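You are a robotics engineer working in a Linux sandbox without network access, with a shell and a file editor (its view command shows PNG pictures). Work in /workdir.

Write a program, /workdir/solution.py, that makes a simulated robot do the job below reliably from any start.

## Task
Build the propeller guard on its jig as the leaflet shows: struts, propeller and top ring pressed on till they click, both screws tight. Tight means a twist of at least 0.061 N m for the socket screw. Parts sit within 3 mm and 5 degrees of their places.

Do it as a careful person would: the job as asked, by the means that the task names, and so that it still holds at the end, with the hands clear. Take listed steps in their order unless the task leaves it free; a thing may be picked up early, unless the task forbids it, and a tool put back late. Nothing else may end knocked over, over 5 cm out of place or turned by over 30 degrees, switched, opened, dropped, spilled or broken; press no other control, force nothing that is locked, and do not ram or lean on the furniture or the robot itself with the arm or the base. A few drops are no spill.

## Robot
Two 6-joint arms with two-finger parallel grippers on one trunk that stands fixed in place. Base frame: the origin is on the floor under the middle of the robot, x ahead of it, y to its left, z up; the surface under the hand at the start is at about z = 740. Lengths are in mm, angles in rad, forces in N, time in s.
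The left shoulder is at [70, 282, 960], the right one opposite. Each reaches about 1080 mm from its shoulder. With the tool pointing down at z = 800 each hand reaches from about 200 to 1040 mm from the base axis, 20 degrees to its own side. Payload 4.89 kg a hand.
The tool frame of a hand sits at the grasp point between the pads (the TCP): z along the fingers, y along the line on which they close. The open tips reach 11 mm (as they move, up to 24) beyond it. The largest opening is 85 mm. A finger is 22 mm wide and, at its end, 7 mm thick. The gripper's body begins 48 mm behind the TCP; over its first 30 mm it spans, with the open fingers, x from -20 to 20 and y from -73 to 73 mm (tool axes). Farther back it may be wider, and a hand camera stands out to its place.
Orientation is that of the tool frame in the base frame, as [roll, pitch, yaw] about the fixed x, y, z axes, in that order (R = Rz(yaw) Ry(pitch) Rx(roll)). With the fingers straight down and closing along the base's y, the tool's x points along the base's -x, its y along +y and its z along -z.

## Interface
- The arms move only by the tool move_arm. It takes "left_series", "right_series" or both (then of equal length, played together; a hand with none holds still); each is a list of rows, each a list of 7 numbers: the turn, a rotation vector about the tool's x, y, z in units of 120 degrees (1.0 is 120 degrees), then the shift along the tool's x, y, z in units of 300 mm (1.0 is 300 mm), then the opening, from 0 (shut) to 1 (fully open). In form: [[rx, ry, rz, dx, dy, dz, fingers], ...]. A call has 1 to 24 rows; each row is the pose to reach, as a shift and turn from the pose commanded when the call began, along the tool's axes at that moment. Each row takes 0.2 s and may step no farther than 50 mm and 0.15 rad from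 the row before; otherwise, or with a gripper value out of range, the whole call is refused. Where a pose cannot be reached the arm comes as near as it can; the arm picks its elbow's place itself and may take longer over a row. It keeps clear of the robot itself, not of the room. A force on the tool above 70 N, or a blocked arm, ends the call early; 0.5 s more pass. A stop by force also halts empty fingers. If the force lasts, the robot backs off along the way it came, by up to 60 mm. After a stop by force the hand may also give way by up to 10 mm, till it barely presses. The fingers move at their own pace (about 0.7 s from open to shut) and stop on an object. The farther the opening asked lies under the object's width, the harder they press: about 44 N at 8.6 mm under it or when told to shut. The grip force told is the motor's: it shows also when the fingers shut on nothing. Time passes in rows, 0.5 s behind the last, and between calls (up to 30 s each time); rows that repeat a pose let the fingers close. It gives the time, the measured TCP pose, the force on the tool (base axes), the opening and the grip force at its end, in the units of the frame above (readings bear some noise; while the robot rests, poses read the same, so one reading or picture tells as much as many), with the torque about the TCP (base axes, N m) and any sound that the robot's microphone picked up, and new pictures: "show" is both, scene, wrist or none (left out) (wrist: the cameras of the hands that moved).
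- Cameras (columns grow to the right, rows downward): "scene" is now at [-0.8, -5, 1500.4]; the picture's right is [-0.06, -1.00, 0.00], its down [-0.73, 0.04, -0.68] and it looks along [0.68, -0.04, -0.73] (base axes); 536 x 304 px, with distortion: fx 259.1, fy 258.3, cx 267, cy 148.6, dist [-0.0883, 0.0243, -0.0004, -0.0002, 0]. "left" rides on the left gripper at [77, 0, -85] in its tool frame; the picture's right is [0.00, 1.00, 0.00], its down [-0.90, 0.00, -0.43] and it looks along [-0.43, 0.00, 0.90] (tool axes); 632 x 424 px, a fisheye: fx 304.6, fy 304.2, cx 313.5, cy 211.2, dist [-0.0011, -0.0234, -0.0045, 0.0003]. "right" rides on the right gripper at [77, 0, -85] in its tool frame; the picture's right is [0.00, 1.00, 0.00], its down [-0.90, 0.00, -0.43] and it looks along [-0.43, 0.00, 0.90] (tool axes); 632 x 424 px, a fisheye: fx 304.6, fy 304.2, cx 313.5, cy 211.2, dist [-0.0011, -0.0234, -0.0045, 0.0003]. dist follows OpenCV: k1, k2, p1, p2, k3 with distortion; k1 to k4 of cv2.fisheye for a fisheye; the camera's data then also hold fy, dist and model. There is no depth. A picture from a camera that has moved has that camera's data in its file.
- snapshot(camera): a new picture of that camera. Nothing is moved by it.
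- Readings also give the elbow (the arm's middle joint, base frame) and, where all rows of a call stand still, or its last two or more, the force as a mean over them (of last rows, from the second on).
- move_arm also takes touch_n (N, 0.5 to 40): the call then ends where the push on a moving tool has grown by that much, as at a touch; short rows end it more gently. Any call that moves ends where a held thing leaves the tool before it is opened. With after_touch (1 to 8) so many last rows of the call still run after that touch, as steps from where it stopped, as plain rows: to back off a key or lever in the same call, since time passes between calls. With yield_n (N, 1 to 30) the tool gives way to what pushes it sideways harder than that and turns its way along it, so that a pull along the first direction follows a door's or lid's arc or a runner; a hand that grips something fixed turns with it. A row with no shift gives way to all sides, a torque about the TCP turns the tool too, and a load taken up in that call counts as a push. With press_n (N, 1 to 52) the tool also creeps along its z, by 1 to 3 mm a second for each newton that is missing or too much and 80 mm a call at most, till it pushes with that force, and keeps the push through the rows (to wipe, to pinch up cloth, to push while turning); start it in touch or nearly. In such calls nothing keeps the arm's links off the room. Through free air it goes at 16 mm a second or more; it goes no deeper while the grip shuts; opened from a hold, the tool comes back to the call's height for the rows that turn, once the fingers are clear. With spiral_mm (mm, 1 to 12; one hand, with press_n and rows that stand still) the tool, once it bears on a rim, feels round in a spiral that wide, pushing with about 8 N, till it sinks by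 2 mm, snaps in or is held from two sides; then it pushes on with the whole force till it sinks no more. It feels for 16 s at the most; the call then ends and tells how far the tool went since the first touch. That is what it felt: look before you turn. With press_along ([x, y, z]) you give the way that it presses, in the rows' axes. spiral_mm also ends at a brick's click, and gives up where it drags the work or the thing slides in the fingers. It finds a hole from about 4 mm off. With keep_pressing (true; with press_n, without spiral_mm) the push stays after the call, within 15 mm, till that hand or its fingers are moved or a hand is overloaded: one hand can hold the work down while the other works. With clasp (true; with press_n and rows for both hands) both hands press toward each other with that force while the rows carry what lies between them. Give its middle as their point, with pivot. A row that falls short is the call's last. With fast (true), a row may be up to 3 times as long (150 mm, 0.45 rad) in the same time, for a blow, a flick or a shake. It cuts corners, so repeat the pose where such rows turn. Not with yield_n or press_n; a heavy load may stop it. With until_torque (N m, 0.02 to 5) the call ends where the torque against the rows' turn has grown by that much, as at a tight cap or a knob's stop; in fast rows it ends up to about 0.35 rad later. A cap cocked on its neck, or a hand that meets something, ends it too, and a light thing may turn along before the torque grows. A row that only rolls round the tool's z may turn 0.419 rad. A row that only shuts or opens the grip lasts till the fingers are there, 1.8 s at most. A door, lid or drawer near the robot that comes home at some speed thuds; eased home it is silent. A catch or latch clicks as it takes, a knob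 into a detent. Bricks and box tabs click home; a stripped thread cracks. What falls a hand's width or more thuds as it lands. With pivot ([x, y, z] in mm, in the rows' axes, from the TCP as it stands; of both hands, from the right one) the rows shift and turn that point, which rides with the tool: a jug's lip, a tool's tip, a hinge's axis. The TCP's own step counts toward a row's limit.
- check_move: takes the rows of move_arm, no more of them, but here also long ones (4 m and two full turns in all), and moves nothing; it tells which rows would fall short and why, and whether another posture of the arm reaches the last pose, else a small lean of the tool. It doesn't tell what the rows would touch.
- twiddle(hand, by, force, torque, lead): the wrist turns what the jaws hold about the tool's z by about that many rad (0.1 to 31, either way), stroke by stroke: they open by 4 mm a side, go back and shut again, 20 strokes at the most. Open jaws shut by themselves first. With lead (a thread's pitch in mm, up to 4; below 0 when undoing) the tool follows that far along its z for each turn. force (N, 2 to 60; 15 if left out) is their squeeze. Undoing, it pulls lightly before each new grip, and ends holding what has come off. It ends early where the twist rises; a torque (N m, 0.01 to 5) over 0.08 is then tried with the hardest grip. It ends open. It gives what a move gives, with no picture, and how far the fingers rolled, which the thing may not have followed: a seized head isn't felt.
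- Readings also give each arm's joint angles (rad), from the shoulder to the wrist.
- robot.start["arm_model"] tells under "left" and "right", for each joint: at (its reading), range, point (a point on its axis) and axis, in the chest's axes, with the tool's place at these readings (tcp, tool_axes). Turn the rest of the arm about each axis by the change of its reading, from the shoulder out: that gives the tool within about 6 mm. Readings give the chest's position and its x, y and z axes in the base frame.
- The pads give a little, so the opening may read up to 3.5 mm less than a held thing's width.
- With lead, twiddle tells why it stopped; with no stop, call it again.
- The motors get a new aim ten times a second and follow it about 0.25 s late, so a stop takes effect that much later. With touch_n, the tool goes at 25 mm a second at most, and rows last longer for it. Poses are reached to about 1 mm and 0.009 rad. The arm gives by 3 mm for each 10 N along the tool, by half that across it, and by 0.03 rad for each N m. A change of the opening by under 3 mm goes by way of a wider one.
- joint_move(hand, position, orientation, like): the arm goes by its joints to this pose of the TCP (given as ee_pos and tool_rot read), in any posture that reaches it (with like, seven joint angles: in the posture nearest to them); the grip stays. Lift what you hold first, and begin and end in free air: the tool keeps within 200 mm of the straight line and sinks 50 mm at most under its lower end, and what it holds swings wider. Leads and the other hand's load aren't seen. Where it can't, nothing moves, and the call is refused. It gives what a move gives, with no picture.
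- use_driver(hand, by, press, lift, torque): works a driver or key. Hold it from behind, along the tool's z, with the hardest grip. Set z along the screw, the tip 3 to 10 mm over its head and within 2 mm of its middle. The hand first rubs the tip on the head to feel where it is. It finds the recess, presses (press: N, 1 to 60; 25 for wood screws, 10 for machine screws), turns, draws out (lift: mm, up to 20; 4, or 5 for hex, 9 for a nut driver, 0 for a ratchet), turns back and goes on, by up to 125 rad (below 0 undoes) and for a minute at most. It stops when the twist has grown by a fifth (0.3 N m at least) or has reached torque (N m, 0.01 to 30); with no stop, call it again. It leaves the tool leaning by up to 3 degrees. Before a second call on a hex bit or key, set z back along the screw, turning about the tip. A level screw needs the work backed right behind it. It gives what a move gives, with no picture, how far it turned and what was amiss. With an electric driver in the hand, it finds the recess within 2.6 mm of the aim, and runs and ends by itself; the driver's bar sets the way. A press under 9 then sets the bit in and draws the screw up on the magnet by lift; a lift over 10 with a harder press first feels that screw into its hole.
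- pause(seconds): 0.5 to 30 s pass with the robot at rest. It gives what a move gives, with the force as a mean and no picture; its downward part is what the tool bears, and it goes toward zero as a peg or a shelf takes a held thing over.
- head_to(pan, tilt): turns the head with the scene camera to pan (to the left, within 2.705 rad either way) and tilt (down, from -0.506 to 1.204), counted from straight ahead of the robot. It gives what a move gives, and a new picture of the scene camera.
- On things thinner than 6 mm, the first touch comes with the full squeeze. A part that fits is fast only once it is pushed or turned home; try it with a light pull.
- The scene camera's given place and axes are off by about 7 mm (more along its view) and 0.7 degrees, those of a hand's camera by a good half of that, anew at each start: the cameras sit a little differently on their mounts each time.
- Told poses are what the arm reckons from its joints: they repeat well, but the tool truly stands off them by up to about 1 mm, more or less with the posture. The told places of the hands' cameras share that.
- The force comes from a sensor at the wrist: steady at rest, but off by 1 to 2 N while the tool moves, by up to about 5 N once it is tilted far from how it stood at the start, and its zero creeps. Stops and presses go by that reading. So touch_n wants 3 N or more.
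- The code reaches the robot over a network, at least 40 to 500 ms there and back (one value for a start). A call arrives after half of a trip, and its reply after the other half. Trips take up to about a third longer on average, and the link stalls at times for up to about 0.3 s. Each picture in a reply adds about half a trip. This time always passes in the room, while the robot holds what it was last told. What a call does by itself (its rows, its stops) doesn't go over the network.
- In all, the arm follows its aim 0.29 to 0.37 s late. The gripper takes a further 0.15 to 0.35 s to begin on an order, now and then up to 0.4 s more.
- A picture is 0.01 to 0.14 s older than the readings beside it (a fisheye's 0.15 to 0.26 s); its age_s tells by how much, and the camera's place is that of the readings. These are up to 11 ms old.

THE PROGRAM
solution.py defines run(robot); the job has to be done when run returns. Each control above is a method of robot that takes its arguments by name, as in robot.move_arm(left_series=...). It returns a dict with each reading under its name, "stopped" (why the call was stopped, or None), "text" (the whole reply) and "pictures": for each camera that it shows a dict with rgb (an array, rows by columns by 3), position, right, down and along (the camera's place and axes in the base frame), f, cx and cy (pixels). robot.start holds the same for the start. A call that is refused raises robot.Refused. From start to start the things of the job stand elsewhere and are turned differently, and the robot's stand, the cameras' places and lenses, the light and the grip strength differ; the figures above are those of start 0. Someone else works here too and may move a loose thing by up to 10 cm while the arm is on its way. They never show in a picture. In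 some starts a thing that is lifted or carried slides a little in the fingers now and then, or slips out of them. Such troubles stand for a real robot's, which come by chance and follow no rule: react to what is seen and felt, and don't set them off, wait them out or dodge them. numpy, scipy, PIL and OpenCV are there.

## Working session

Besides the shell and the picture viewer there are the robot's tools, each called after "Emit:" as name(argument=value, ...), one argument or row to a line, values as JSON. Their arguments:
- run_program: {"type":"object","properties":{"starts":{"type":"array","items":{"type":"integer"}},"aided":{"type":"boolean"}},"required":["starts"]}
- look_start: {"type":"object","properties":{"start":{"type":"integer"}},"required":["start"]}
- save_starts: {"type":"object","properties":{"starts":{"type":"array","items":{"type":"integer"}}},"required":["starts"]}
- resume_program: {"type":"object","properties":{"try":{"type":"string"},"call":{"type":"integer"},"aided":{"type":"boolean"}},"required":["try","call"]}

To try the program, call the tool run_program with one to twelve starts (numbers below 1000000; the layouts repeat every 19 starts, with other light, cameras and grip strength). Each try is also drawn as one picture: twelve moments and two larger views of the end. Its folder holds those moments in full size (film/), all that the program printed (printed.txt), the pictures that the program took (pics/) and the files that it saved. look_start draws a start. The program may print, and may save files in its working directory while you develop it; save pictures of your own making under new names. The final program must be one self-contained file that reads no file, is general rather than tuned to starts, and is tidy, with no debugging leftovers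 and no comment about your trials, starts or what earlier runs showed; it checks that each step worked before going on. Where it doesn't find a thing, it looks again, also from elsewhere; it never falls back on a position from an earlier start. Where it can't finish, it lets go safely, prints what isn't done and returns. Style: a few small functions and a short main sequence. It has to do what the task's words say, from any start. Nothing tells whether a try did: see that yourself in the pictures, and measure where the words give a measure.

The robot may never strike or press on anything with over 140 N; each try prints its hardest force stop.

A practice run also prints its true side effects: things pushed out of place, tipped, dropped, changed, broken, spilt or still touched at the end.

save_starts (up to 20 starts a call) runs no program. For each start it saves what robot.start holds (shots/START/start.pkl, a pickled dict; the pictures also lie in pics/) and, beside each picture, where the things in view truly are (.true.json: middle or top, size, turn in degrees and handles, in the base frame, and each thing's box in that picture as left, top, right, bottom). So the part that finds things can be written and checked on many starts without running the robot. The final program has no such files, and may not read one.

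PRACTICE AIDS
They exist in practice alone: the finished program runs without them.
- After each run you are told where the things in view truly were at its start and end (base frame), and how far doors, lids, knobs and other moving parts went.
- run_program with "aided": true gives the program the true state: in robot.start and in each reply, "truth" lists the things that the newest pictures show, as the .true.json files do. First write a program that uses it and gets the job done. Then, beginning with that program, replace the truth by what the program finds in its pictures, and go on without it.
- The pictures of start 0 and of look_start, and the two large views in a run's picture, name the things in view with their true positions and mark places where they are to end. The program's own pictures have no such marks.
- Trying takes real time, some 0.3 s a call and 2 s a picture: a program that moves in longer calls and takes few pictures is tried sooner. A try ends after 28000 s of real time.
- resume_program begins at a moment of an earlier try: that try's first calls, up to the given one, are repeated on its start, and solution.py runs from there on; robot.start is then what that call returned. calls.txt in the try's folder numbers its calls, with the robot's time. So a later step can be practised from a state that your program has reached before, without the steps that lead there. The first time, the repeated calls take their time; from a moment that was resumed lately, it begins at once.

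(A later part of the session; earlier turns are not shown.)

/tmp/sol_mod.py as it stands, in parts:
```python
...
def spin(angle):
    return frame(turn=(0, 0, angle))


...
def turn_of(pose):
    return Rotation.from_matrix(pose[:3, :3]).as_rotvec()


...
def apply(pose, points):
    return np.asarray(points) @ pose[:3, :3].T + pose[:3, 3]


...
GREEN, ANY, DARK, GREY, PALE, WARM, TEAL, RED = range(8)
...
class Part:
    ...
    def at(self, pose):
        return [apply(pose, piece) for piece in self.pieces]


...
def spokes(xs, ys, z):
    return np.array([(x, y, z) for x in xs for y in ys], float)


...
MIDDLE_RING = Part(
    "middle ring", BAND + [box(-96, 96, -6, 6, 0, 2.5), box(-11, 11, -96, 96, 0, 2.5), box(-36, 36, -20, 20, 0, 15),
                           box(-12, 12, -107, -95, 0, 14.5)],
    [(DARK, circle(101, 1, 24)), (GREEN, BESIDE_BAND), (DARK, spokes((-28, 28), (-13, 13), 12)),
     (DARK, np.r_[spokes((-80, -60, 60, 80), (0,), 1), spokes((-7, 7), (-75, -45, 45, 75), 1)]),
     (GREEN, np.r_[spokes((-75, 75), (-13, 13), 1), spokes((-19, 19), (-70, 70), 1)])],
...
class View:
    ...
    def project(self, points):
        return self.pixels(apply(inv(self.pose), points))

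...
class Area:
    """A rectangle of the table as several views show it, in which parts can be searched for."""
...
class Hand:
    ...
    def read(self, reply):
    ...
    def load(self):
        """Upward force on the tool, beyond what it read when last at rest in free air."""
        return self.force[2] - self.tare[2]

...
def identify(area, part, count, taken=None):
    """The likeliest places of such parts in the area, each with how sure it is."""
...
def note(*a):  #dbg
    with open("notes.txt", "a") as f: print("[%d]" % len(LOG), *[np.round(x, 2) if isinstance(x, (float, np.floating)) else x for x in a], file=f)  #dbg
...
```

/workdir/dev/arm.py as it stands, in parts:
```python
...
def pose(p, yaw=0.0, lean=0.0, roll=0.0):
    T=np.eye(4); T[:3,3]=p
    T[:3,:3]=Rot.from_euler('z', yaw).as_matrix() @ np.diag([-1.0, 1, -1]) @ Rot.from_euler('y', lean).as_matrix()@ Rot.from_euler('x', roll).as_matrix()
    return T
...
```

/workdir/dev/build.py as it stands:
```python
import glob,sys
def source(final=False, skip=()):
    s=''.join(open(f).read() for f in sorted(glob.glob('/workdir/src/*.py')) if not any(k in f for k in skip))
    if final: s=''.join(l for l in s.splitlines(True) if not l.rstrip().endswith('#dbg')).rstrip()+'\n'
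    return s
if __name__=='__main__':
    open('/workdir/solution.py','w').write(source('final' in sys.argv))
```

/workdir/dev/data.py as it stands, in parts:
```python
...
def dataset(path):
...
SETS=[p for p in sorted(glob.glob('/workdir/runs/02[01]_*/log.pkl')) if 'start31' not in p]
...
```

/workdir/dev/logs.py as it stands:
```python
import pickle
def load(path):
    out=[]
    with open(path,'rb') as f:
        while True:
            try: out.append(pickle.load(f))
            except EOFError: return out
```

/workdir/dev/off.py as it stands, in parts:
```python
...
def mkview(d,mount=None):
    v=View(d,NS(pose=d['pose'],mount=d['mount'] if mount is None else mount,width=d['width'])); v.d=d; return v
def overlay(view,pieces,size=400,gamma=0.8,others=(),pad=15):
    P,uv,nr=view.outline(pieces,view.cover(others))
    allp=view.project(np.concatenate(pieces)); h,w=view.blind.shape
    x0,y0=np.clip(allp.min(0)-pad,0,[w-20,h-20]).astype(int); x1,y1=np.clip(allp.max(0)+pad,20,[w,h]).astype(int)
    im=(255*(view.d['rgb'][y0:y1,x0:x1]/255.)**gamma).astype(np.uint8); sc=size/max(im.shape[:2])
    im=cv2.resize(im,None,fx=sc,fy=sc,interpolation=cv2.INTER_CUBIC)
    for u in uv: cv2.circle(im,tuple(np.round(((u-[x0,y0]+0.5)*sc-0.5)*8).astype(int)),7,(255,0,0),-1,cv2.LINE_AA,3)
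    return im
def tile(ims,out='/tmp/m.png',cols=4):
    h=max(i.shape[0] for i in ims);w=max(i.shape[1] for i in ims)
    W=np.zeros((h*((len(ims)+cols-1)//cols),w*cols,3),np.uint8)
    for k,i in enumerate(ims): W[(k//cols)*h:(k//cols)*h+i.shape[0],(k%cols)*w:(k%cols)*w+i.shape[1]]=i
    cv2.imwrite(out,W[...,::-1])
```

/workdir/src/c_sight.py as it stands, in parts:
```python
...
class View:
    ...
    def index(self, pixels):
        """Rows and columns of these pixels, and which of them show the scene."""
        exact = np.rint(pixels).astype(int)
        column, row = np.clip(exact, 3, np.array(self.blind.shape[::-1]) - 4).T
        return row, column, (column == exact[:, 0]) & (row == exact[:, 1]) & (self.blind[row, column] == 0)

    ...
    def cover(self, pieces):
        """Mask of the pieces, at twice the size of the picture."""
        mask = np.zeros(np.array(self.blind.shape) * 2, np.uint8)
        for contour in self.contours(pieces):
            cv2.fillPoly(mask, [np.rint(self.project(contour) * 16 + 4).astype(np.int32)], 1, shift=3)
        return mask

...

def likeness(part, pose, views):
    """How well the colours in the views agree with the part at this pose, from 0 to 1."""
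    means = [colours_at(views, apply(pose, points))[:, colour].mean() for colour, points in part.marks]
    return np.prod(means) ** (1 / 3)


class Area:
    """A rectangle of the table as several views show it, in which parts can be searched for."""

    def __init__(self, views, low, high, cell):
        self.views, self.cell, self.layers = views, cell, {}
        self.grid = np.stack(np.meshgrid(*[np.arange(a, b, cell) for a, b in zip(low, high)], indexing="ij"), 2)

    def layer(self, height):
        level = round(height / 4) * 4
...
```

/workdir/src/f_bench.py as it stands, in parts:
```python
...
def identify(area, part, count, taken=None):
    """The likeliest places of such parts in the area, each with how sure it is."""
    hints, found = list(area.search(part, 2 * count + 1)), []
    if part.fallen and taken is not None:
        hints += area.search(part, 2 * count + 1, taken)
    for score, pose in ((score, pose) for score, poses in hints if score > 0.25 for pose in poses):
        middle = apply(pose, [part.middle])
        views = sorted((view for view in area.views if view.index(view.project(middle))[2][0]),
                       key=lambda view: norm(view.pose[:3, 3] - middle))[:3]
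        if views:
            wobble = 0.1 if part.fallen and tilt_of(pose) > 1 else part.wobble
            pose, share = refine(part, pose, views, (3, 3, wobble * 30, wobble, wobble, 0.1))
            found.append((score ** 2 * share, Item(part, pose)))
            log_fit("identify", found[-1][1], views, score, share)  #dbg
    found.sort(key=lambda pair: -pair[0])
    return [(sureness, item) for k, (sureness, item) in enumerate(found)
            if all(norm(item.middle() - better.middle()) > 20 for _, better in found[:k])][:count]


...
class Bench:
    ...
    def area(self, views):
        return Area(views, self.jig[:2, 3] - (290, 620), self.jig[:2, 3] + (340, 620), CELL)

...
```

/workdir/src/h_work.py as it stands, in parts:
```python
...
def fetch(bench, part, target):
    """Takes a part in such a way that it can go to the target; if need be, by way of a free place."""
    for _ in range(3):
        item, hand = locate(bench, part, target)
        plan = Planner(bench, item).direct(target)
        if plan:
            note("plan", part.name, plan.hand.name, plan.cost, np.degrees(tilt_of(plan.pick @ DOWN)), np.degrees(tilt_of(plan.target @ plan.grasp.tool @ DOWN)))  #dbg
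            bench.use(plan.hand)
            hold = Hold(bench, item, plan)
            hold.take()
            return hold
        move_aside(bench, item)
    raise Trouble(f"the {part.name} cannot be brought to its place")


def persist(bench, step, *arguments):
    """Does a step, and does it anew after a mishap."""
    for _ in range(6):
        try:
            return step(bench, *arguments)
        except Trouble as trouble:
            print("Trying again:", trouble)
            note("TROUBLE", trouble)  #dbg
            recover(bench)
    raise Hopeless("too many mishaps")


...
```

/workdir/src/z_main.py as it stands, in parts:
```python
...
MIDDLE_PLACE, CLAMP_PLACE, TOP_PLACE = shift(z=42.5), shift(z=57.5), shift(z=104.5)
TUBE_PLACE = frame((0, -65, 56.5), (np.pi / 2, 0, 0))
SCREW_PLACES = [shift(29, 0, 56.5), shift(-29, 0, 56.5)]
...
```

View /tmp/m.png

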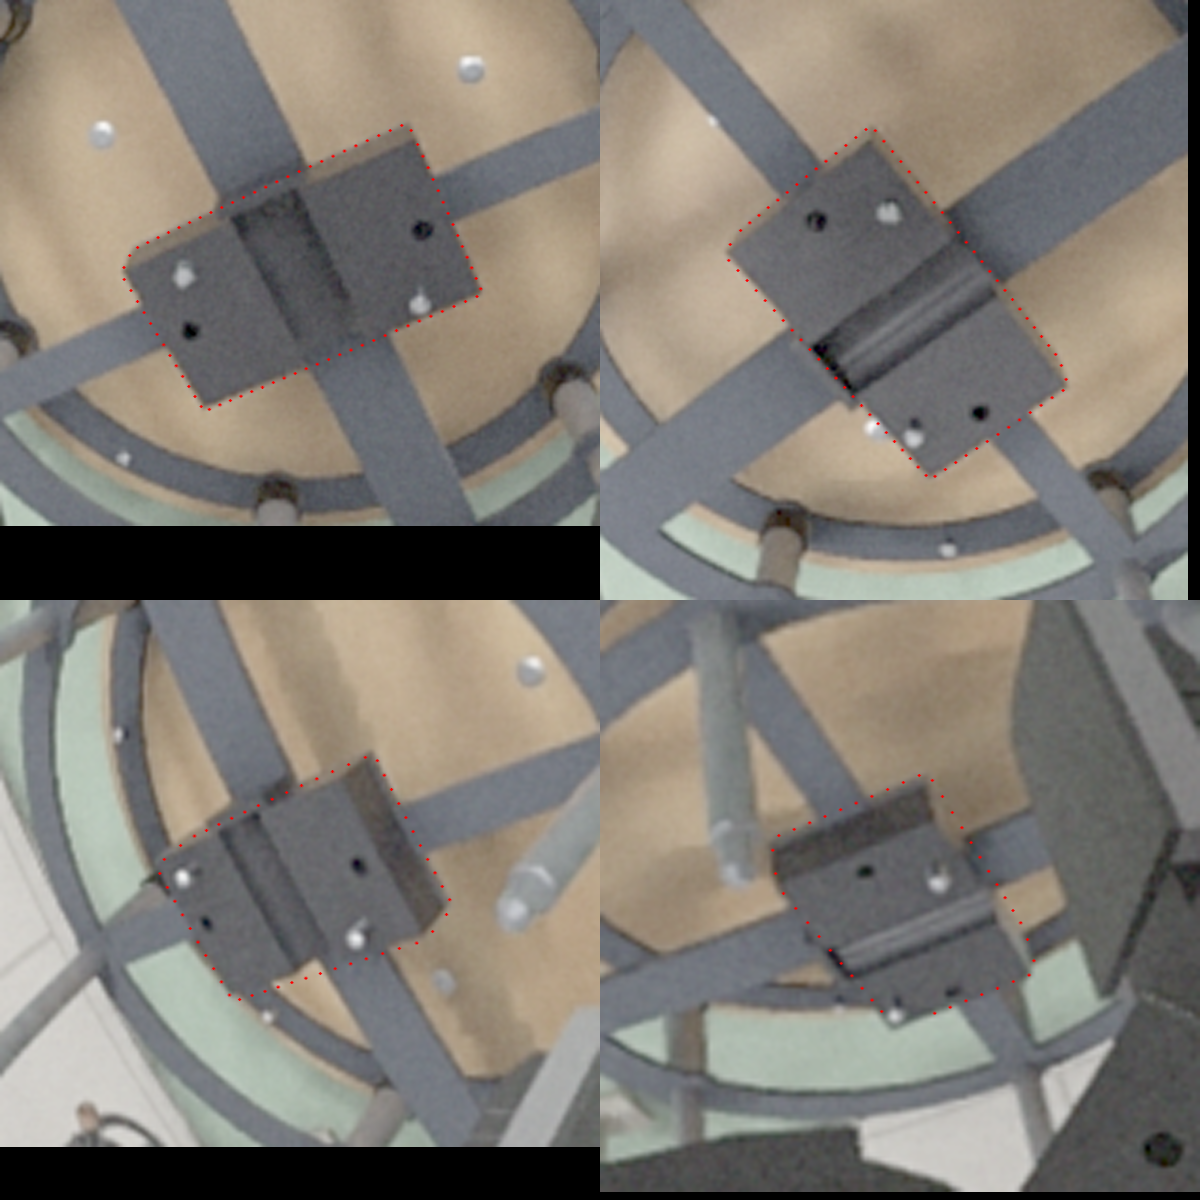

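```bash
cd /workdir/dev && python - <<'EOF'
from off import *
L=load('/workdir/runs/024_start21/log.pkl')
for k in (67,72): print([t for t in L[k]['truth'] if 'tube' in t['name'] or 'middle ring' in t['name']])
# rectified views of the block top at z=806 and 805.5
ims=[]
for k,z in ((66,806),(67,806),(66,805),(67,805)):
    v=mkview(L[k]); xs=np.arange(-45,45,0.15); ys=np.arange(-35,35,0.15)
    X,Y=np.meshgrid(xs,ys[::-1]); P=np.c_[X.ravel()+612.8,Y.ravel()-150,np.full(X.size,z)]
    uv=v.project(P).reshape(*X.shape,2).astype(np.float32)
    im=cv2.remap(L[k]['rgb'],uv[...,0],uv[...,1],cv2.INTER_CUBIC); im=(255*(im/255.)**0.45).astype(np.uint8)
    for y in (-20,-18,18,20,22): cv2.line(im,(0,int((35-y)/0.15)),(60,int((35-y)/0.15)),(255,0,0),1); cv2.line(im,(240,int((35-y)/0.15)),(255,int((35-y)/0.15)),(255,0,0),1)
    for x in (-36,-29,-8,8,29,36): cv2.line(im,(int((45+x)/0.15),0),(int((45+x)/0.15),60),(255,0,0),1)
    ims.append(im); print(v.pose[:3,3])
tile(ims,cols=2)
EOF
ls ../runs/016*/ ; cat ../start0/pics/000_scene.json | head -c 600; ls ../shots | head -3
```

```text
[{'name': 'spoked middle ring', 'centre': [613.0, -150.0, 802.0], 'size': [215.0, 220.0, 22.0], 'yaw': 90.0, 'tilt': 0, 'foot_top_z': [791.0, 813.0]}, {'name': 'carbon arm tube', 'centre': [438.0, -130.0, 760.0], 'size': [170.0, 24.0, 24.0], 'yaw': -90.0, 'tilt': 4, 'foot_top_z': [747.0, 773.0]}]
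[{'name': 'spoked middle ring', 'centre': [613.0, -150.0, 802.0], 'size': [215.0, 220.0, 22.0], 'yaw': 90.0, 'tilt': 0, 'foot_top_z': [791.0, 813.0]}, {'name': 'carbon arm tube', 'centre': [613.0, -215.0, 814.0], 'size': [170.0, 24.0, 24.0], 'yaw': -90.0, 'tilt': 5, 'foot_top_z': [800.0, 828.0]}]
[ 578.07 -221.43  992.66]
[551.61 -99.79 993.58]
[ 578.07 -221.43  992.66]
[551.61 -99.79 993.58]
calls.txt
film
film.png
log.pkl
pics
printed.txt
solution.py
{"position": [-0.8, -5.0, 1500.4], "right": [-0.0588, -0.9983, 0.0], "down": [-0.7285, 0.0429, -0.6837], "along": [0.6825, -0.0402, -0.7298], "f": 259.1, "cx": 267.0, "cy": 148.6, "fy": 258.3, "dist": [-0.0883, 0.0243, -0.0004, -0.0002, 0], "model": "radial", "age_s": 0.036}0
1
10
```

View /tmp/m.png

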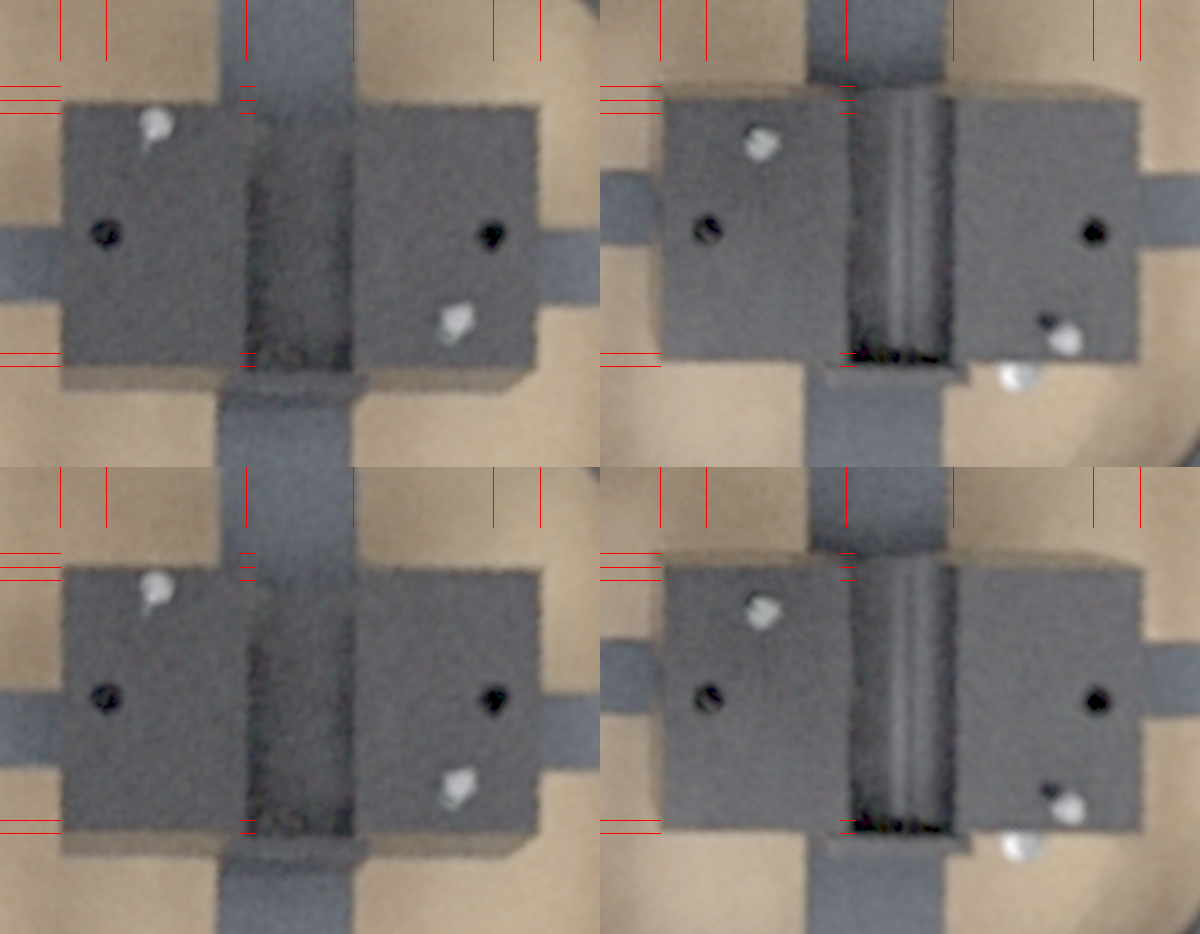

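```bash
cd /workdir && cat dev/data.py dev/t6.py | head -90; python - <<'EOF'
def sub(f,a,b,n=1):
    s=open(f).read(); assert s.count(a)>=1,(f,a); open(f,'w').write(s.replace(a,b,n))
s=open('src/c_sight.py').read()
i=s.index('def likeness('); j=s.index('class Area')
s=s[:i]+'''def darkness(part, pose, views):
    """How much better the part's silhouettes cover dark pixels than others."""
    return sum((view.colours[view.cover(part.at(pose))[::2, ::2] > view.blind, DARK] - 0.5).sum() for view in views)


'''+s[j:]
open('src/c_sight.py','w').write(s)
sub('src/f_bench.py','''            found.append((score ** 2''','''            if part is MIDDLE_RING:
                pose = max(pose, pose @ spin(np.pi), key=lambda pose: darkness(part, pose, views))
            found.append((score ** 2''')
EOF
```

```text
from off import *
import glob,time
NAMES={'spoked middle ring':MIDDLE_RING,'carbon arm tube':TUBE,'motor clamp':CLAMP,'guard strut':STRUT,'socket screw':SCREW,'white propeller':PROPELLER,'top guard ring':TOP_RING,'red hex key':KEY,'lower guard ring':LOWER_RING}
def dataset(path):
    L=load(path); tr={}
    for d in L:
        for t in d['truth']:
            if t['name'] in NAMES: tr[(t['name'],tuple(t['centre']))]=t
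    mounts={d['side']:d['mount'] for d in L}
    views=[mkview(d,mounts[d['side']]) for d in L]
    jig=[t['centre'] for t in tr.values() if 'lower' in t['name']][0]
    return views,np.array(jig[:2]),list(tr.values())
SETS=[p for p in sorted(glob.glob('/workdir/runs/02[01]_*/log.pkl')) if 'start31' not in p]
def err(part,pose,truth):
    c=apply(pose,part.middle)
    return min([norm(c-t['centre']) for t in truth if NAMES[t['name']] is part] or [999])
from data import *
import sol_mod as S, os
os.chdir('/tmp')
def mkbench(views,c):
    b=Bench.__new__(Bench); b.hands=[]
    for n in ('left','right'):
        h=Hand.__new__(Hand); h.name=n; h.side=1 if n=='left' else -1; h.shoulder=np.array([60.,420*h.side,960]); h.parked=True; b.hands.append(h)
    b.jig=shift(*c,748.5); b.built=[Item(LOWER_RING,b.jig)]; b.loose=[]; A=b.area(views); b.map_heights(A); b.take_stock(A); return b
def steps():
    flat=frame(turn=(np.pi/2,0,0))
    return [(STRUT,shift(x,y,3.5)) for x,y in sorted(HOLES.tolist(),key=lambda h:h[1])]+[(MIDDLE_RING,shift(z=42.5)),(TUBE,shift(0,-65,56.5)@flat),(CLAMP,shift(z=57.5)),(SCREW,shift(29,0,56.5)),(SCREW,shift(-29,0,56.5)),(KEY,shift(29,0,73.5)),(PROPELLER,shift(z=91.5)@spin(np.pi/2)),(TOP_RING,shift(z=104.5))]
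if __name__=='__main__':
  for p in SETS:
    views,c,truth=dataset(p); t=time.time(); b=mkbench(views,c)
    print(p[-20:-8],'t%.0f'%(time.time()-t),'errs',[int(err(i.part,i.pose,truth)) for i in b.loose]); out=[]; t=time.time()
    for part,T in steps():
        if not any(i.part is part for i in b.loose):
            out.append('MISSING')
            if part is SCREW: b.loose.append(Item(SCREW,shift(981,98,740)))
            else: continue
        it=min((i for i in b.loose if i.part is part),key=lambda i:i.middle()[1])
        pl=Planner(b,it); P=pl.direct(b.jig@T,b.hands)
        if P: out.append('%s:%s%.1f/%d'%(part.name[:3],P.hand.name[0],P.cost,np.degrees(tilt_of(P.pick@DOWN))))
        else:
            P=pl.aside(b.hands,c+(-60,230*np.sign(it.middle()[1]-c[1]))); out.append('%s:ASIDE %s'%(part.name[:3],P and '%s%.1f/%d%s'%(P.hand.name[0],P.cost,np.degrees(tilt_of(P.pick@DOWN)),(P.target[:2,3]-c).round())))
        if part is not KEY: b.loose.remove(it); b.built.append(Item(part,b.jig@T))
    print('  ',' '.join(out),'t%.0f'%(time.time()-t))
```

```bash
cd /workdir/dev && cat > t12.py <<'EOF'
from data import *
import os; os.chdir('/tmp')
for p in SETS:
    views,c,truth=dataset(p)
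    t=[t for t in truth if 'middle ring' in t['name']][0]
    A=Area(views,np.array(t['centre'][:2])-130,np.array(t['centre'][:2])+130,2)
    s,it=identify(A,MIDDLE_RING,1)[0]
    yaw=np.degrees(turn_of(it.pose)[2]); e=(yaw-t['yaw']-90+180)%360-180
    m=apply(it.pose,[MIDDLE_RING.middle])
    vs=sorted((v for v in views if v.index(v.project(m))[2][0]),key=lambda v:norm(v.pose[:3,3]-m))[:3]
    print(p[-20:-8],round(s,2),round(e,1),[round(darkness(MIDDLE_RING,it.pose,[v])-darkness(MIDDLE_RING,it.pose@spin(np.pi),[v])) for v in vs])
L=load('/workdir/runs/024_start21/log.pkl'); vs=[mkview(L[k]) for k in (62,63)]
A=Area(vs,np.array([623,216])-130,np.array([623,216])+130,2); s,it=identify(A,MIDDLE_RING,1)[0]
print(s,np.degrees(turn_of(it.pose)[2]),[round(darkness(MIDDLE_RING,it.pose,[v])-darkness(MIDDLE_RING,it.pose@spin(np.pi),[v])) for v in vs])
EOF
python t12.py
```

```text
/020_start20 0.79 -0.7 [-12, 38, -11]
/021_start19 0.73 -0.4 [33, -18, 43]
/021_start21 0.78 -179.3 [-30, 26, 25]
/021_start24 0.77 0.0 [4, 0, 59]
/021_start27 0.83 179.6 [-37, 24, 15]
/021_start34 0.81 0.4 [2, 46, -18]
/021_start36 0.77 -179.9 [42, 27, 15]
0.8689958950238055 167.01884299593647 [-13, 58]
```

```bash
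cd /workdir/dev && python - <<'EOF'
from off import *
L=load('/workdir/runs/024_start21/log.pkl'); F=load('/workdir/runs/024_start21/fits.pkl')
pose=[f for f in F if f[0]=='take' and f[1]=='middle ring'][0][2]
print(np.degrees(turn_of(pose)))
ims=[overlay(mkview(L[k]),MIDDLE_RING.at(pose),640,gamma=0.5) for k in (62,63,64,59)]
tile(ims,cols=2)
EOF
```

```text
[  0.13   0.02 -12.96]
```

View /tmp/m.png

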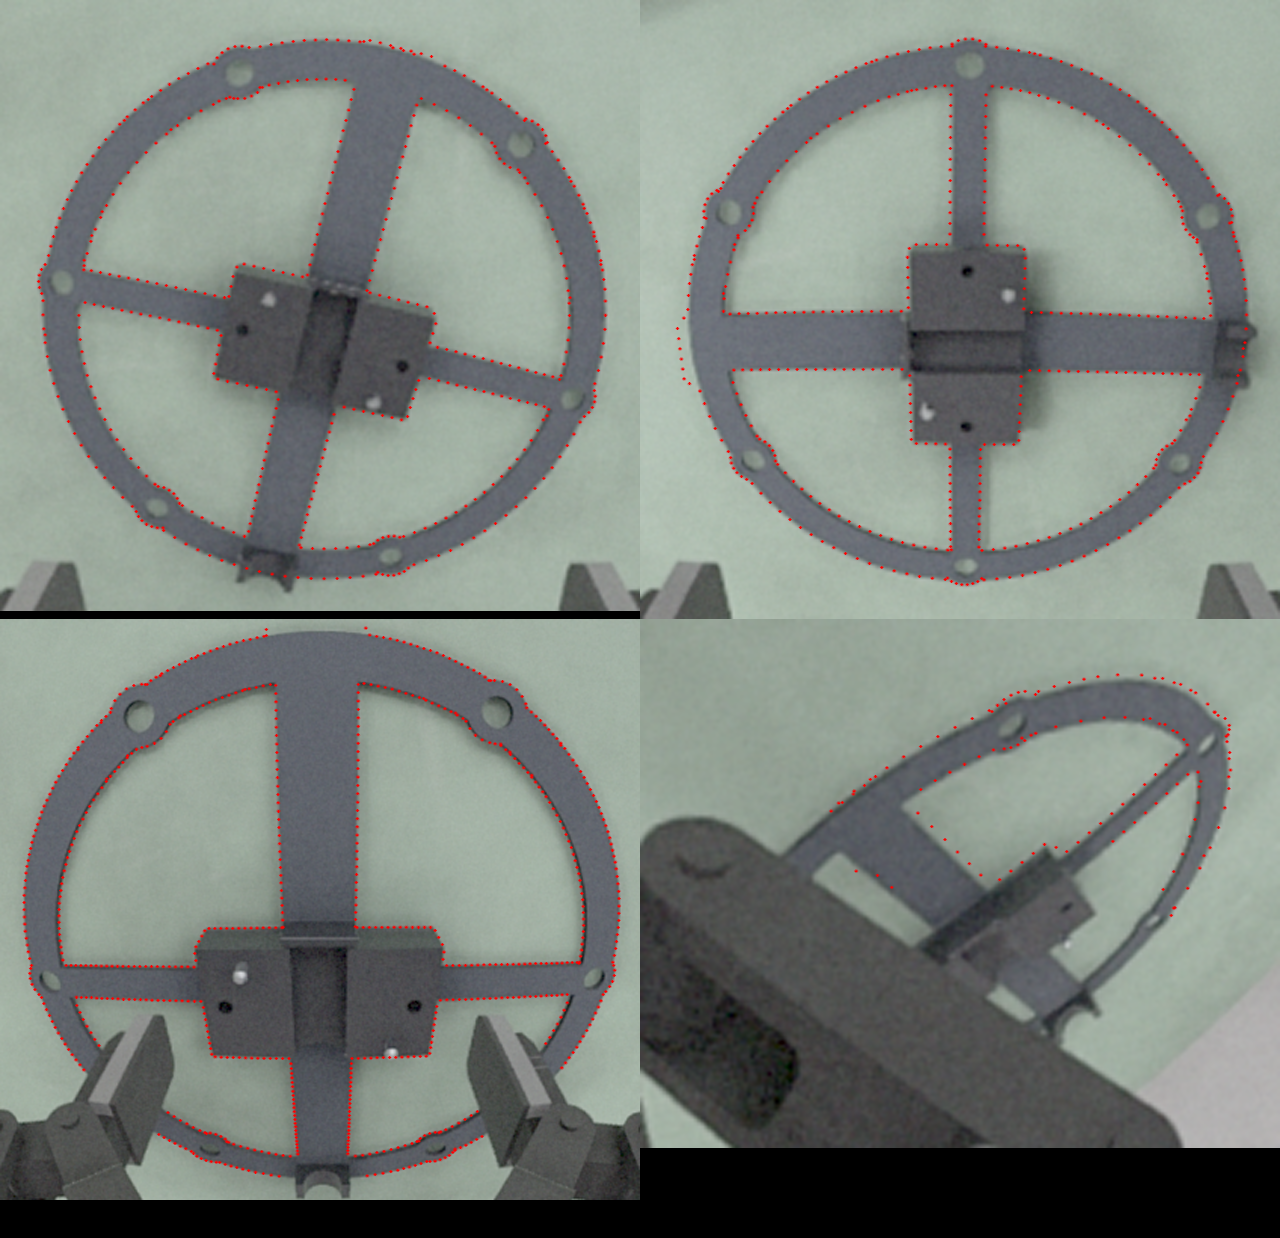

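```bash
cd /workdir && python - <<'EOF'
def sub(f,a,b,n=1):
    s=open(f).read(); assert s.count(a)>=1,(f,a); open(f,'w').write(s.replace(a,b,n))
s=open('src/c_sight.py').read()
i=s.index('def darkness('); j=s.index('class Area')
s=s[:i]+'''def cradle_outward(pose, views):
    """The middle ring's pose, or that turned by half: whichever has the black cradle on its rim in the right place."""
    foot, lead = apply(pose, spokes((-9, -3, 3, 9), (-104, -101, -98, 98, 101, 104), 3)), 0.0
    for view in views:
        row, column, seen = view.index(view.project(foot))
        blue = np.log(view.image[row, column, 2] + 5).reshape(4, 2, 3).mean((0, 2))
        lead += seen.all() * (blue[1] - blue[0])
    note("cradle", lead) #dbg
    return pose if lead > 0 else pose @ spin(np.pi)


'''+s[j:]
open('src/c_sight.py','w').write(s)
sub('src/f_bench.py','max(pose, pose @ spin(np.pi), key=lambda pose: darkness(part, pose, views))','cradle_outward(pose, area.views)')
EOF
cd dev; cat > t12.py <<'EOF'
from data import *
import os; os.chdir('/tmp')
def leads(pose,views):
    foot=apply(pose, spokes((-9, -3, 3, 9), (-104, -101, -98, 98, 101, 104), 3)); o=[]
    for view in views:
        row, column, seen = view.index(view.project(foot))
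        blue = np.log(view.image[row, column, 2] + 5).reshape(4, 2, 3).mean((0, 2))
        if seen.all(): o.append(blue[1]-blue[0])
    return np.round(o,1)
for p in SETS:
    views,c,truth=dataset(p)
    t=[t for t in truth if 'middle ring' in t['name']][0]
    A=Area(views,np.array(t['centre'][:2])-130,np.array(t['centre'][:2])+130,2)
    s,it=identify(A,MIDDLE_RING,1)[0]
    yaw=np.degrees(turn_of(it.pose)[2]); e=(yaw-t['yaw']-90+180)%360-180
    print(p[-20:-8],round(s,2),round(e,1),leads(it.pose,views))
L=load('/workdir/runs/024_start21/log.pkl'); vs=[mkview(L[k]) for k in (62,63)]
A=Area(vs,np.array([623,216])-130,np.array([623,216])+130,2); s,it=identify(A,MIDDLE_RING,1)[0]
print(s,np.degrees(turn_of(it.pose)[2]),leads(it.pose,vs))
EOF
python t12.py
```

```text
/020_start20 0.79 -0.7 [1.1 1.1 0.8 0.9 0.9 0.9 0.6 0.5 0.4]
/021_start19 0.73 -0.4 [0.4 0.4 0.6 0.4 0.3 1.  0.8 0.6 0.5]
/021_start21 0.78 0.7 [0.9 0.8 0.7 0.8 0.8 0.6 0.5 0.6]
/021_start24 0.77 0.0 [0.6 0.5 0.6 0.5 0.3 0.7 0.7 0.8 0.7 0.8 0.7 0.7 0.6]
/021_start27 0.83 -0.4 [0.9 1.1 1.  0.9 0.8 0.7 0.8]
/021_start34 0.81 0.4 [0.9 0.9 0.8 0.8 0.8 0.7 0.4 0.4 0.5]
/021_start36 0.77 0.1 [0.9 0.7 0.8 0.7 0.7]
0.8689958950238055 167.01884299593647 [0.9 0.9]
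```

```bash
cd /workdir && sed -i 's/frame((0, -65, 56.5)/frame((0, -66, 56.5)/' src/z_main.py && sed -i 's/    for _ in range(6):\n        try/XX/' src/h_work.py && python - <<'EOF'
def sub(f,a,b,n=1):
    s=open(f).read(); assert s.count(a)>=1,(f,a); open(f,'w').write(s.replace(a,b,n))
sub('src/h_work.py','''    for _ in range(6):
        try:''','''    for _ in range(3):
        try:''')
EOF
python dev/build.py
```

```text
(no output)
```

Emit:
run_program(
  starts=[21,22,23],
  aided=true,
)

```text
start 21: the program crashed; ended at 948 s after 351 calls; force stops 0; side effects: none; picture: runs/025_start21/film.png
truly, at the start (base frame, mm): spoked middle ring middle [623.0, 216.0, 751.0], turned 77.0 degrees; carbon arm tube middle [438.0, -130.0, 760.0], turned -90.0 degrees; motor clamp middle [573.0, -344.0, 761.0], turned -99.0 degrees; guard strut middle [443.0, 258.0, 802.0], turned -90.0 degrees; guard strut middle [443.0, 213.0, 802.0], turned -90.0 degrees; guard strut middle [443.0, 168.0, 802.0], turned -90.0 degrees; guard strut middle [443.0, 123.0, 802.0], turned -90.0 degrees; guard strut middle [443.0, 78.0, 802.0], turned -90.0 degrees; guard strut middle [443.0, 33.0, 802.0], turned -90.0 degrees; socket screw middle [671.0, -286.0, 750.0], turned -57.0 degrees; socket screw middle [521.0, 12.0, 750.0], turned -16.0 degrees; white propeller middle [386.0, -328.0, 748.0], turned -85.0 degrees; top guard ring middle [641.0, -538.0, 747.0], turned -177.0 degrees; red hex key middle [735.0, -322.0, 797.0], turned -90.0 degrees; leaflet middle [890.0, -156.0, 873.0], turned -92.0 degrees; lower guard ring middle [613.0, -150.0, 754.0], turned -90.0 degrees
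truly, at the end (base frame, mm): spoked middle ring middle [613.0, -150.0, 802.0], turned -90.0 degrees; carbon arm tube middle [613.0, -215.0, 805.0], turned -90.0 degrees; motor clamp middle [613.0, -150.0, 827.0], turned -90.0 degrees; guard strut middle [562.0, -62.0, 807.0], turned -113.0 degrees; guard strut middle [663.0, -62.0, 807.0], turned -125.0 degrees; guard strut middle [559.0, -124.0, 759.0], turned -51.0 degrees; guard strut middle [714.0, -150.0, 807.0], turned -126.0 degrees; guard strut middle [562.0, -237.0, 807.0], turned -120.0 degrees; guard strut middle [663.0, -237.0, 807.0], turned -122.0 degrees; socket screw middle [642.0, -150.0, 815.0], turned -24.0 degrees; socket screw middle [584.0, -150.0, 815.0], turned -28.0 degrees; white propeller middle [386.0, -328.0, 748.0], turned -85.0 degrees; top guard ring middle [641.0, -538.0, 747.0], turned -177.0 degrees; red hex key middle [735.0, -322.0, 797.0], turned -90.0 degrees; leaflet middle [890.0, -156.0, 873.0], turned -92.0 degrees; lower guard ring middle [613.0, -150.0, 754.0], turned -90.0 degrees
Trying again: the hex key is not where it was
Trying again: the hex key is not where it was
Trying again: the hex key is not where it was
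Traceback (most recent call last):
  File "solution.py", line 1225, in run
    persist(bench, tighten, place)
    ~~~~~~~^^^^^^^^^^^^^^^^^^^^^^^
  File "solution.py", line 1084, in persist
    raise Hopeless("too many mishaps")
<run_path>.Hopeless: too many mishaps

start 22: the program crashed; ended at 739 s after 295 calls; force stops 0; side effects: none; picture: runs/025_start22/film.png
truly, at the start (base frame, mm): spoked middle ring middle [735.0, 184.0, 751.0], turned -89.0 degrees; carbon arm tube middle [623.0, -67.0, 750.0], turned -91.0 degrees; motor clamp middle [628.0, -268.0, 761.0], turned 164.0 degrees; guard strut middle [593.0, 308.0, 802.0], turned -90.0 degrees; guard strut middle [593.0, 262.0, 802.0], turned -90.0 degrees; guard strut middle [593.0, 217.0, 802.0], turned -90.0 degrees; guard strut middle [593.0, 172.0, 802.0], turned -90.0 degrees; guard strut middle [593.0, 127.0, 802.0], turned -90.0 degrees; guard strut middle [593.0, 82.0, 802.0], turned -90.0 degrees; socket screw middle [677.0, 54.0, 750.0], turned -118.0 degrees; white propeller middle [763.0, -463.0, 748.0], turned 117.0 degrees; top guard ring middle [787.0, -476.0, 747.0], turned -69.0 degrees; lower guard ring middle [763.0, -100.0, 754.0], turned -90.0 degrees; red hex key middle [885.0, -272.0, 797.0], turned -90.0 degrees
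truly, at the end (base frame, mm): spoked middle ring middle [762.0, -100.0, 802.0], turned -90.0 degrees; carbon arm tube middle [623.0, -67.0, 750.0], turned -91.0 degrees; motor clamp middle [628.0, -268.0, 761.0], turned 164.0 degrees; guard strut middle [712.0, -13.0, 807.0], turned -117.0 degrees; guard strut middle [813.0, -13.0, 807.0], turned -118.0 degrees; guard strut middle [662.0, -100.0, 807.0], turned -126.0 degrees; guard strut middle [864.0, -100.0, 807.0], turned -116.0 degrees; guard strut middle [712.0, -187.0, 807.0], turned -120.0 degrees; guard strut middle [813.0, -188.0, 807.0], turned -124.0 degrees; socket screw middle [899.0, 189.0, 750.0], turned -175.0 degrees; socket screw middle [677.0, 54.0, 750.0], turned -118.0 degrees; white propeller middle [763.0, -463.0, 748.0], turned 117.0 degrees; top guard ring middle [787.0, -476.0, 747.0], turned -69.0 degrees; lower guard ring middle [763.0, -100.0, 754.0], turned -90.0 degrees; red hex key middle [885.0, -272.0, 797.0], turned -90.0 degrees; leaflet middle [1070.0, -17.0, 873.0], turned -88.0 degrees
Trying again: there is no room to take the tube
Trying again: there is no room to take the tube
Trying again: there is no room to take the tube
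Traceback (most recent call last):
  File "solution.py", line 1220, in run
    persist(bench, fit, TUBE, TUBE_PLACE)
    ~~~~~~~^^^^^^^^^^^^^^^^^^^^^^^^^^^^^^
  File "solution.py", line 1084, in persist
    raise Hopeless("too many mishaps")
<run_path>.Hopeless: too many mishaps

start 23: the program crashed; ended at 938 s after 392 calls; force stops 0; side effects: none; picture: runs/025_start23/film.png
truly, at the start (base frame, mm): spoked middle ring middle [670.0, 381.0, 751.0], turned -88.0 degrees; carbon arm tube middle [487.0, 70.0, 760.0], turned -90.0 degrees; motor clamp middle [484.0, -142.0, 761.0], turned 10.0 degrees; guard strut middle [493.0, 458.0, 802.0], turned -90.0 degrees; guard strut middle [493.0, 413.0, 802.0], turned -90.0 degrees; guard strut middle [493.0, 368.0, 802.0], turned -90.0 degrees; guard strut middle [493.0, 323.0, 802.0], turned -90.0 degrees; guard strut middle [493.0, 278.0, 802.0], turned -90.0 degrees; guard strut middle [493.0, 233.0, 802.0], turned -90.0 degrees; socket screw middle [601.0, 216.0, 750.0], turned 46.0 degrees; white propeller middle [703.0, -271.0, 748.0], turned 120.0 degrees; top guard ring middle [676.0, -286.0, 747.0], turned -82.0 degrees; lower guard ring middle [663.0, 50.0, 754.0], turned -90.0 degrees; red hex key middle [785.0, -122.0, 797.0], turned -90.0 degrees
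truly, at the end (base frame, mm): spoked middle ring middle [663.0, 50.0, 802.0], turned -90.0 degrees; carbon arm tube middle [488.0, 72.0, 760.0], turned -90.0 degrees; motor clamp middle [484.0, -142.0, 761.0], turned 10.0 degrees; guard strut middle [613.0, 138.0, 807.0], turned -123.0 degrees; guard strut middle [714.0, 138.0, 807.0], turned -129.0 degrees; guard strut middle [562.0, 50.0, 807.0], turned -110.0 degrees; guard strut middle [764.0, 50.0, 807.0], turned -102.0 degrees; guard strut middle [613.0, -37.0, 807.0], turned -144.0 degrees; guard strut middle [714.0, -37.0, 807.0], turned -121.0 degrees; white propeller middle [703.0, -271.0, 748.0], turned 120.0 degrees; top guard ring middle [676.0, -286.0, 747.0], turned -82.0 degrees; lower guard ring middle [663.0, 50.0, 754.0], turned -90.0 degrees; red hex key middle [785.0, -122.0, 797.0], turned -90.0 degrees
Trying again: the tube does not go in
Trying again: the tube does not go in
Trying again: the tube does not go in
Traceback (most recent call last):
  File "solution.py", line 1220, in run
    persist(bench, fit, TUBE, TUBE_PLACE)
    ~~~~~~~^^^^^^^^^^^^^^^^^^^^^^^^^^^^^^
  File "solution.py", line 1084, in persist
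    raise Hopeless("too many mishaps")
<run_path>.Hopeless: too many mishaps
```

```bash
cd /workdir; for s in 21; do cut -c1-210 runs/025_start$s/notes.txt | grep -v "cradle" | sed -n '3,200p' | grep -v "inspect strut\|plan strut\|take strut\|grip strut\|anchor lower"; done
```

```text
[30] held strut [ 662.9 -237.6  828.2] [0.82 0.65 0.59 0.57 0.54 0.36 0.38 0.42 0.4  0.48] [-0.05  0.38 -0.73] [ 2.38 -1.41 -0.12]
[30] touch strut True 0.23 [-0.4  0.8 -1.3] heard: snap
[32] shows strut [ 663.7 -237.5  806.3] 0.93 [ 0.5  -0.19 -0.71] [-3.41 -0.48  4.53]
[36] held strut [ 562.6 -237.2  827.6] [0.76 0.62 0.69 0.67 0.67 0.49 0.33 0.31 0.27 0.32] [-0.01  0.12  0.01] [ 0.26 -4.84 -0.08]
[36] touch strut True 0.29 [-0.4  0.8 -1. ] heard: snap
[38] shows strut [ 563.  -237.7  806.5] 0.89 [ 0.76 -0.57 -0.52] [-2.11 -0.65 -2.6 ]
[42] held strut [ 713.6 -150.2  828. ] [0.78 0.7  0.69 0.62 0.4  0.29 0.23 0.27 0.2  0.33] [-0.09  0.45 -0.59] [-0.31 -9.85 -0.12]
[42] touch strut True 0.19 [ 1.3  0.7 -0.5] heard: snap
[44] shows strut [ 713.7 -150.2  806.2] 0.95 [-0.21 -0.22 -0.79] [-4.38 -0.56 -0.76]
[48] held strut [ 514.1 -148.3  815.5] [0.65 0.7  0.56 0.74 0.78 0.39 0.42 0.26 0.24 0.35] [-0.93  0.14 11.75] [ -3.13 -65.2   -0.15]
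[48] touch strut False -2.76 [ 0.2 -0.3 -0.5] 
[48] pressed -5.47 [0.1 1.  5.3]  None
[50] shows strut [ 511.8 -149.9  810.4] 0.21 [1.6  0.27 3.43] [ -8.45 -33.69  -0.56]
[54] held strut [664.1 -62.  827.9] [0.87 0.85 0.66 0.7  0.48 0.48 0.42 0.38 0.3  0.29] [-0.11  0.32 -0.96] [ 5.19 -8.39 -0.05]
[54] touch strut True 0.26 [ 0.4 -0.4 -0.6] heard: snap
[56] shows strut [663.5 -62.1 806.4] 0.9 [-0.08  0.49 -0.55] [-0.58 -3.73 -5.34]
[60] held strut [562.8 -62.  826.6] [0.74 0.81 0.56 0.55 0.44 0.5  0.46 0.31 0.44 0.52] [ 0.25  0.33 -0.53] [ 0.16 -1.7   0.02]
[60] touch strut True 0.23 [ 0.  -0.8 -1. ] heard: snap
[62] shows strut [562.5 -62.  806. ] 0.88 [-0.05  0.29 -0.99] [-2.71 -2.57  0.57]
[64] inspect middle ring [622.52 216.29 747.96] 0.2 0.89 2
[64] plan middle ring right 0.57 0.2 0.0
[65] take middle ring [622.3 215.9 748.2] 0.92 [-0.27 -0.38  0.24]
[65] grip middle ring 72.1 [-0.6 -0.8  3.1] [ 0.03  0.2  -0.85]
[66] held middle ring [ 613.5 -150.   880.7] [0.9  0.9  0.9  0.89] [0.19 0.44 0.53] [-3.99  0.74 -1.91]
[66] touch middle ring True 0.47 [ 0.3 -0.7  0.2] 
[68] shows middle ring [ 612.8 -149.8  798.9] 0.76 [-0.27  0.13  0.44] [-0.51 -3.08 -1.99]
[70] inspect tube [ 437.38 -129.87  759.76] 90.01 0.7 2
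[70] plan tube right 2.22 0.18 0.0
[71] take tube [ 437.1 -130.3  759.6] 0.73 [-0.28 -0.45 -0.13]
[71] grip tube 16.1 [ 2.1 -0.5  0. ] [-0.46 -0.36 -0.11]
[72] held tube [ 612.7 -217.4  826.4] [0.66 0.66 0.73 0.75 0.75 0.71] [1.08 0.65 4.25] [-5.41 47.94  0.13]
[72] anchor middle ring [ 612.6 -150.2  798.6] 0.81 [-0.42 -0.26  0.06] [-0.08  0.11 -1.98]
[72] touch tube True -1.64 [ 0.1 -0.7  0.2] 
[74] shows tube [ 612.3 -215.6  805.1] 0.86 [-0.63  0.3   0.08] [-1.51 -4.04  1.6 ]
[76] inspect motor clamp [ 572.89 -344.01  761.24] 0.09 0.53 2
[76] plan motor clamp right 0.08 0.09 0.0
[77] take motor clamp [ 572.3 -343.7  761.2] 0.79 [-0.56  0.3  -0.01]
[77] grip motor clamp 34.6 [ 0.3 -0.6 -0.3] [ 0.1  -0.27 -0.38]
[78] held motor clamp [ 612.1 -149.3  845.4] [0.78 0.69 0.75 0.62 0.28 0.3  0.49 0.33 0.32] [0.35 0.32 0.7 ] [ -4.17 -15.59  -1.61]
[78] anchor middle ring [ 612.4 -149.9  798.7] 0.93 [-0.67  0.03  0.2 ] [ 0.42 -0.22 -1.21]
[78] touch motor clamp True -0.62 [-0.1 -0.6  0.5] 
[80] shows motor clamp [ 612.4 -149.5  827.1] 0.82 [-0.38  0.28 -0.18] [ -5.31 -11.38  -3.3 ]
[82] inspect screw [ 671.64 -286.11  750.48] 0.09 0.49 2
[82] plan screw right 7.56 0.09 0.0
[83] take screw [ 671.8 -285.7  750.5] 0.48 [ 0.19  0.36 -0.01]
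[83] grip screw 8.0 [-0.3 -0.7 -0.1] [-0.05 -0.02  0.05]
[84] held screw [ 642.2 -149.3  862.1] [0.55 0.65 0.5  0.24 0.12] [ 0.26  0.25 -1.5 ] [-2.02 10.07 -0.02]
[84] anchor middle ring [ 612.8 -149.6  798.6] 0.91 [-0.25  0.29  0.07] [-0.09 -0.22 -0.3 ]
[84] touch screw True 5.95 [-0.2 -0.8  0.7] 
[86] shows screw [ 641.6 -149.7  814.6] 0.53 [-0.59  0.22 -0.94] [-2.31  8.84  0.07]
[88] inspect screw [521.45  11.47 750.46] 0.07 0.61 2
[88] plan screw right 5.01 0.07 0.0
[89] take screw [521.1  12.  750.4] 0.36 [-0.38  0.55 -0.03]
[89] grip screw 8.0 [-0.3 -1.   0.2] [0.19 0.11 0.01]
[90] held screw [ 584.1 -150.1  861.3] [0.5  0.35 0.21 0.48 0.23] [-0.09  0.25 -0.25] [ -2.1  -10.89  -0.03]
[90] anchor middle ring [ 612.4 -149.9  798.6] 0.89 [-0.66  0.02  0.11] [ 0.02 -0.2  -0.71]
[90] touch screw True 4.62 [-0.5 -0.9  0.9] 
[92] shows screw [ 583.3 -149.9  814.6] 0.47 [-0.89 -0.08 -0.91] [ 4.42 10.41  0.37]
[94] inspect hex key [ 739.52 -322.12  795.8 ] 1.75 0.33 2
[94] plan hex key right 0.34 1.75 0.0
[95] take hex key [ 737.6 -322.3  795.8] 0.2 [-1.82 -0.13 -0.03]
[95] TROUBLE the hex key is not where it was
[97] inspect hex key [ 739.55 -321.86  796.1 ] 0.13 0.29 2
[97] plan hex key right 0.25 0.13 0.0
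[98] take hex key [ 738.  -321.4  796.1] 0.26 [-1.48  0.5  -0.03]
[98] TROUBLE the hex key is not where it was
[100] inspect hex key [ 739.4  -321.94  795.89] 0.97 0.29 2
[100] plan hex key right 0.3 0.97 0.0
[101] take hex key [ 737.6 -322.3  795.9] 0.27 [-1.72 -0.37  0.02]
[101] TROUBLE the hex key is not where it was
```

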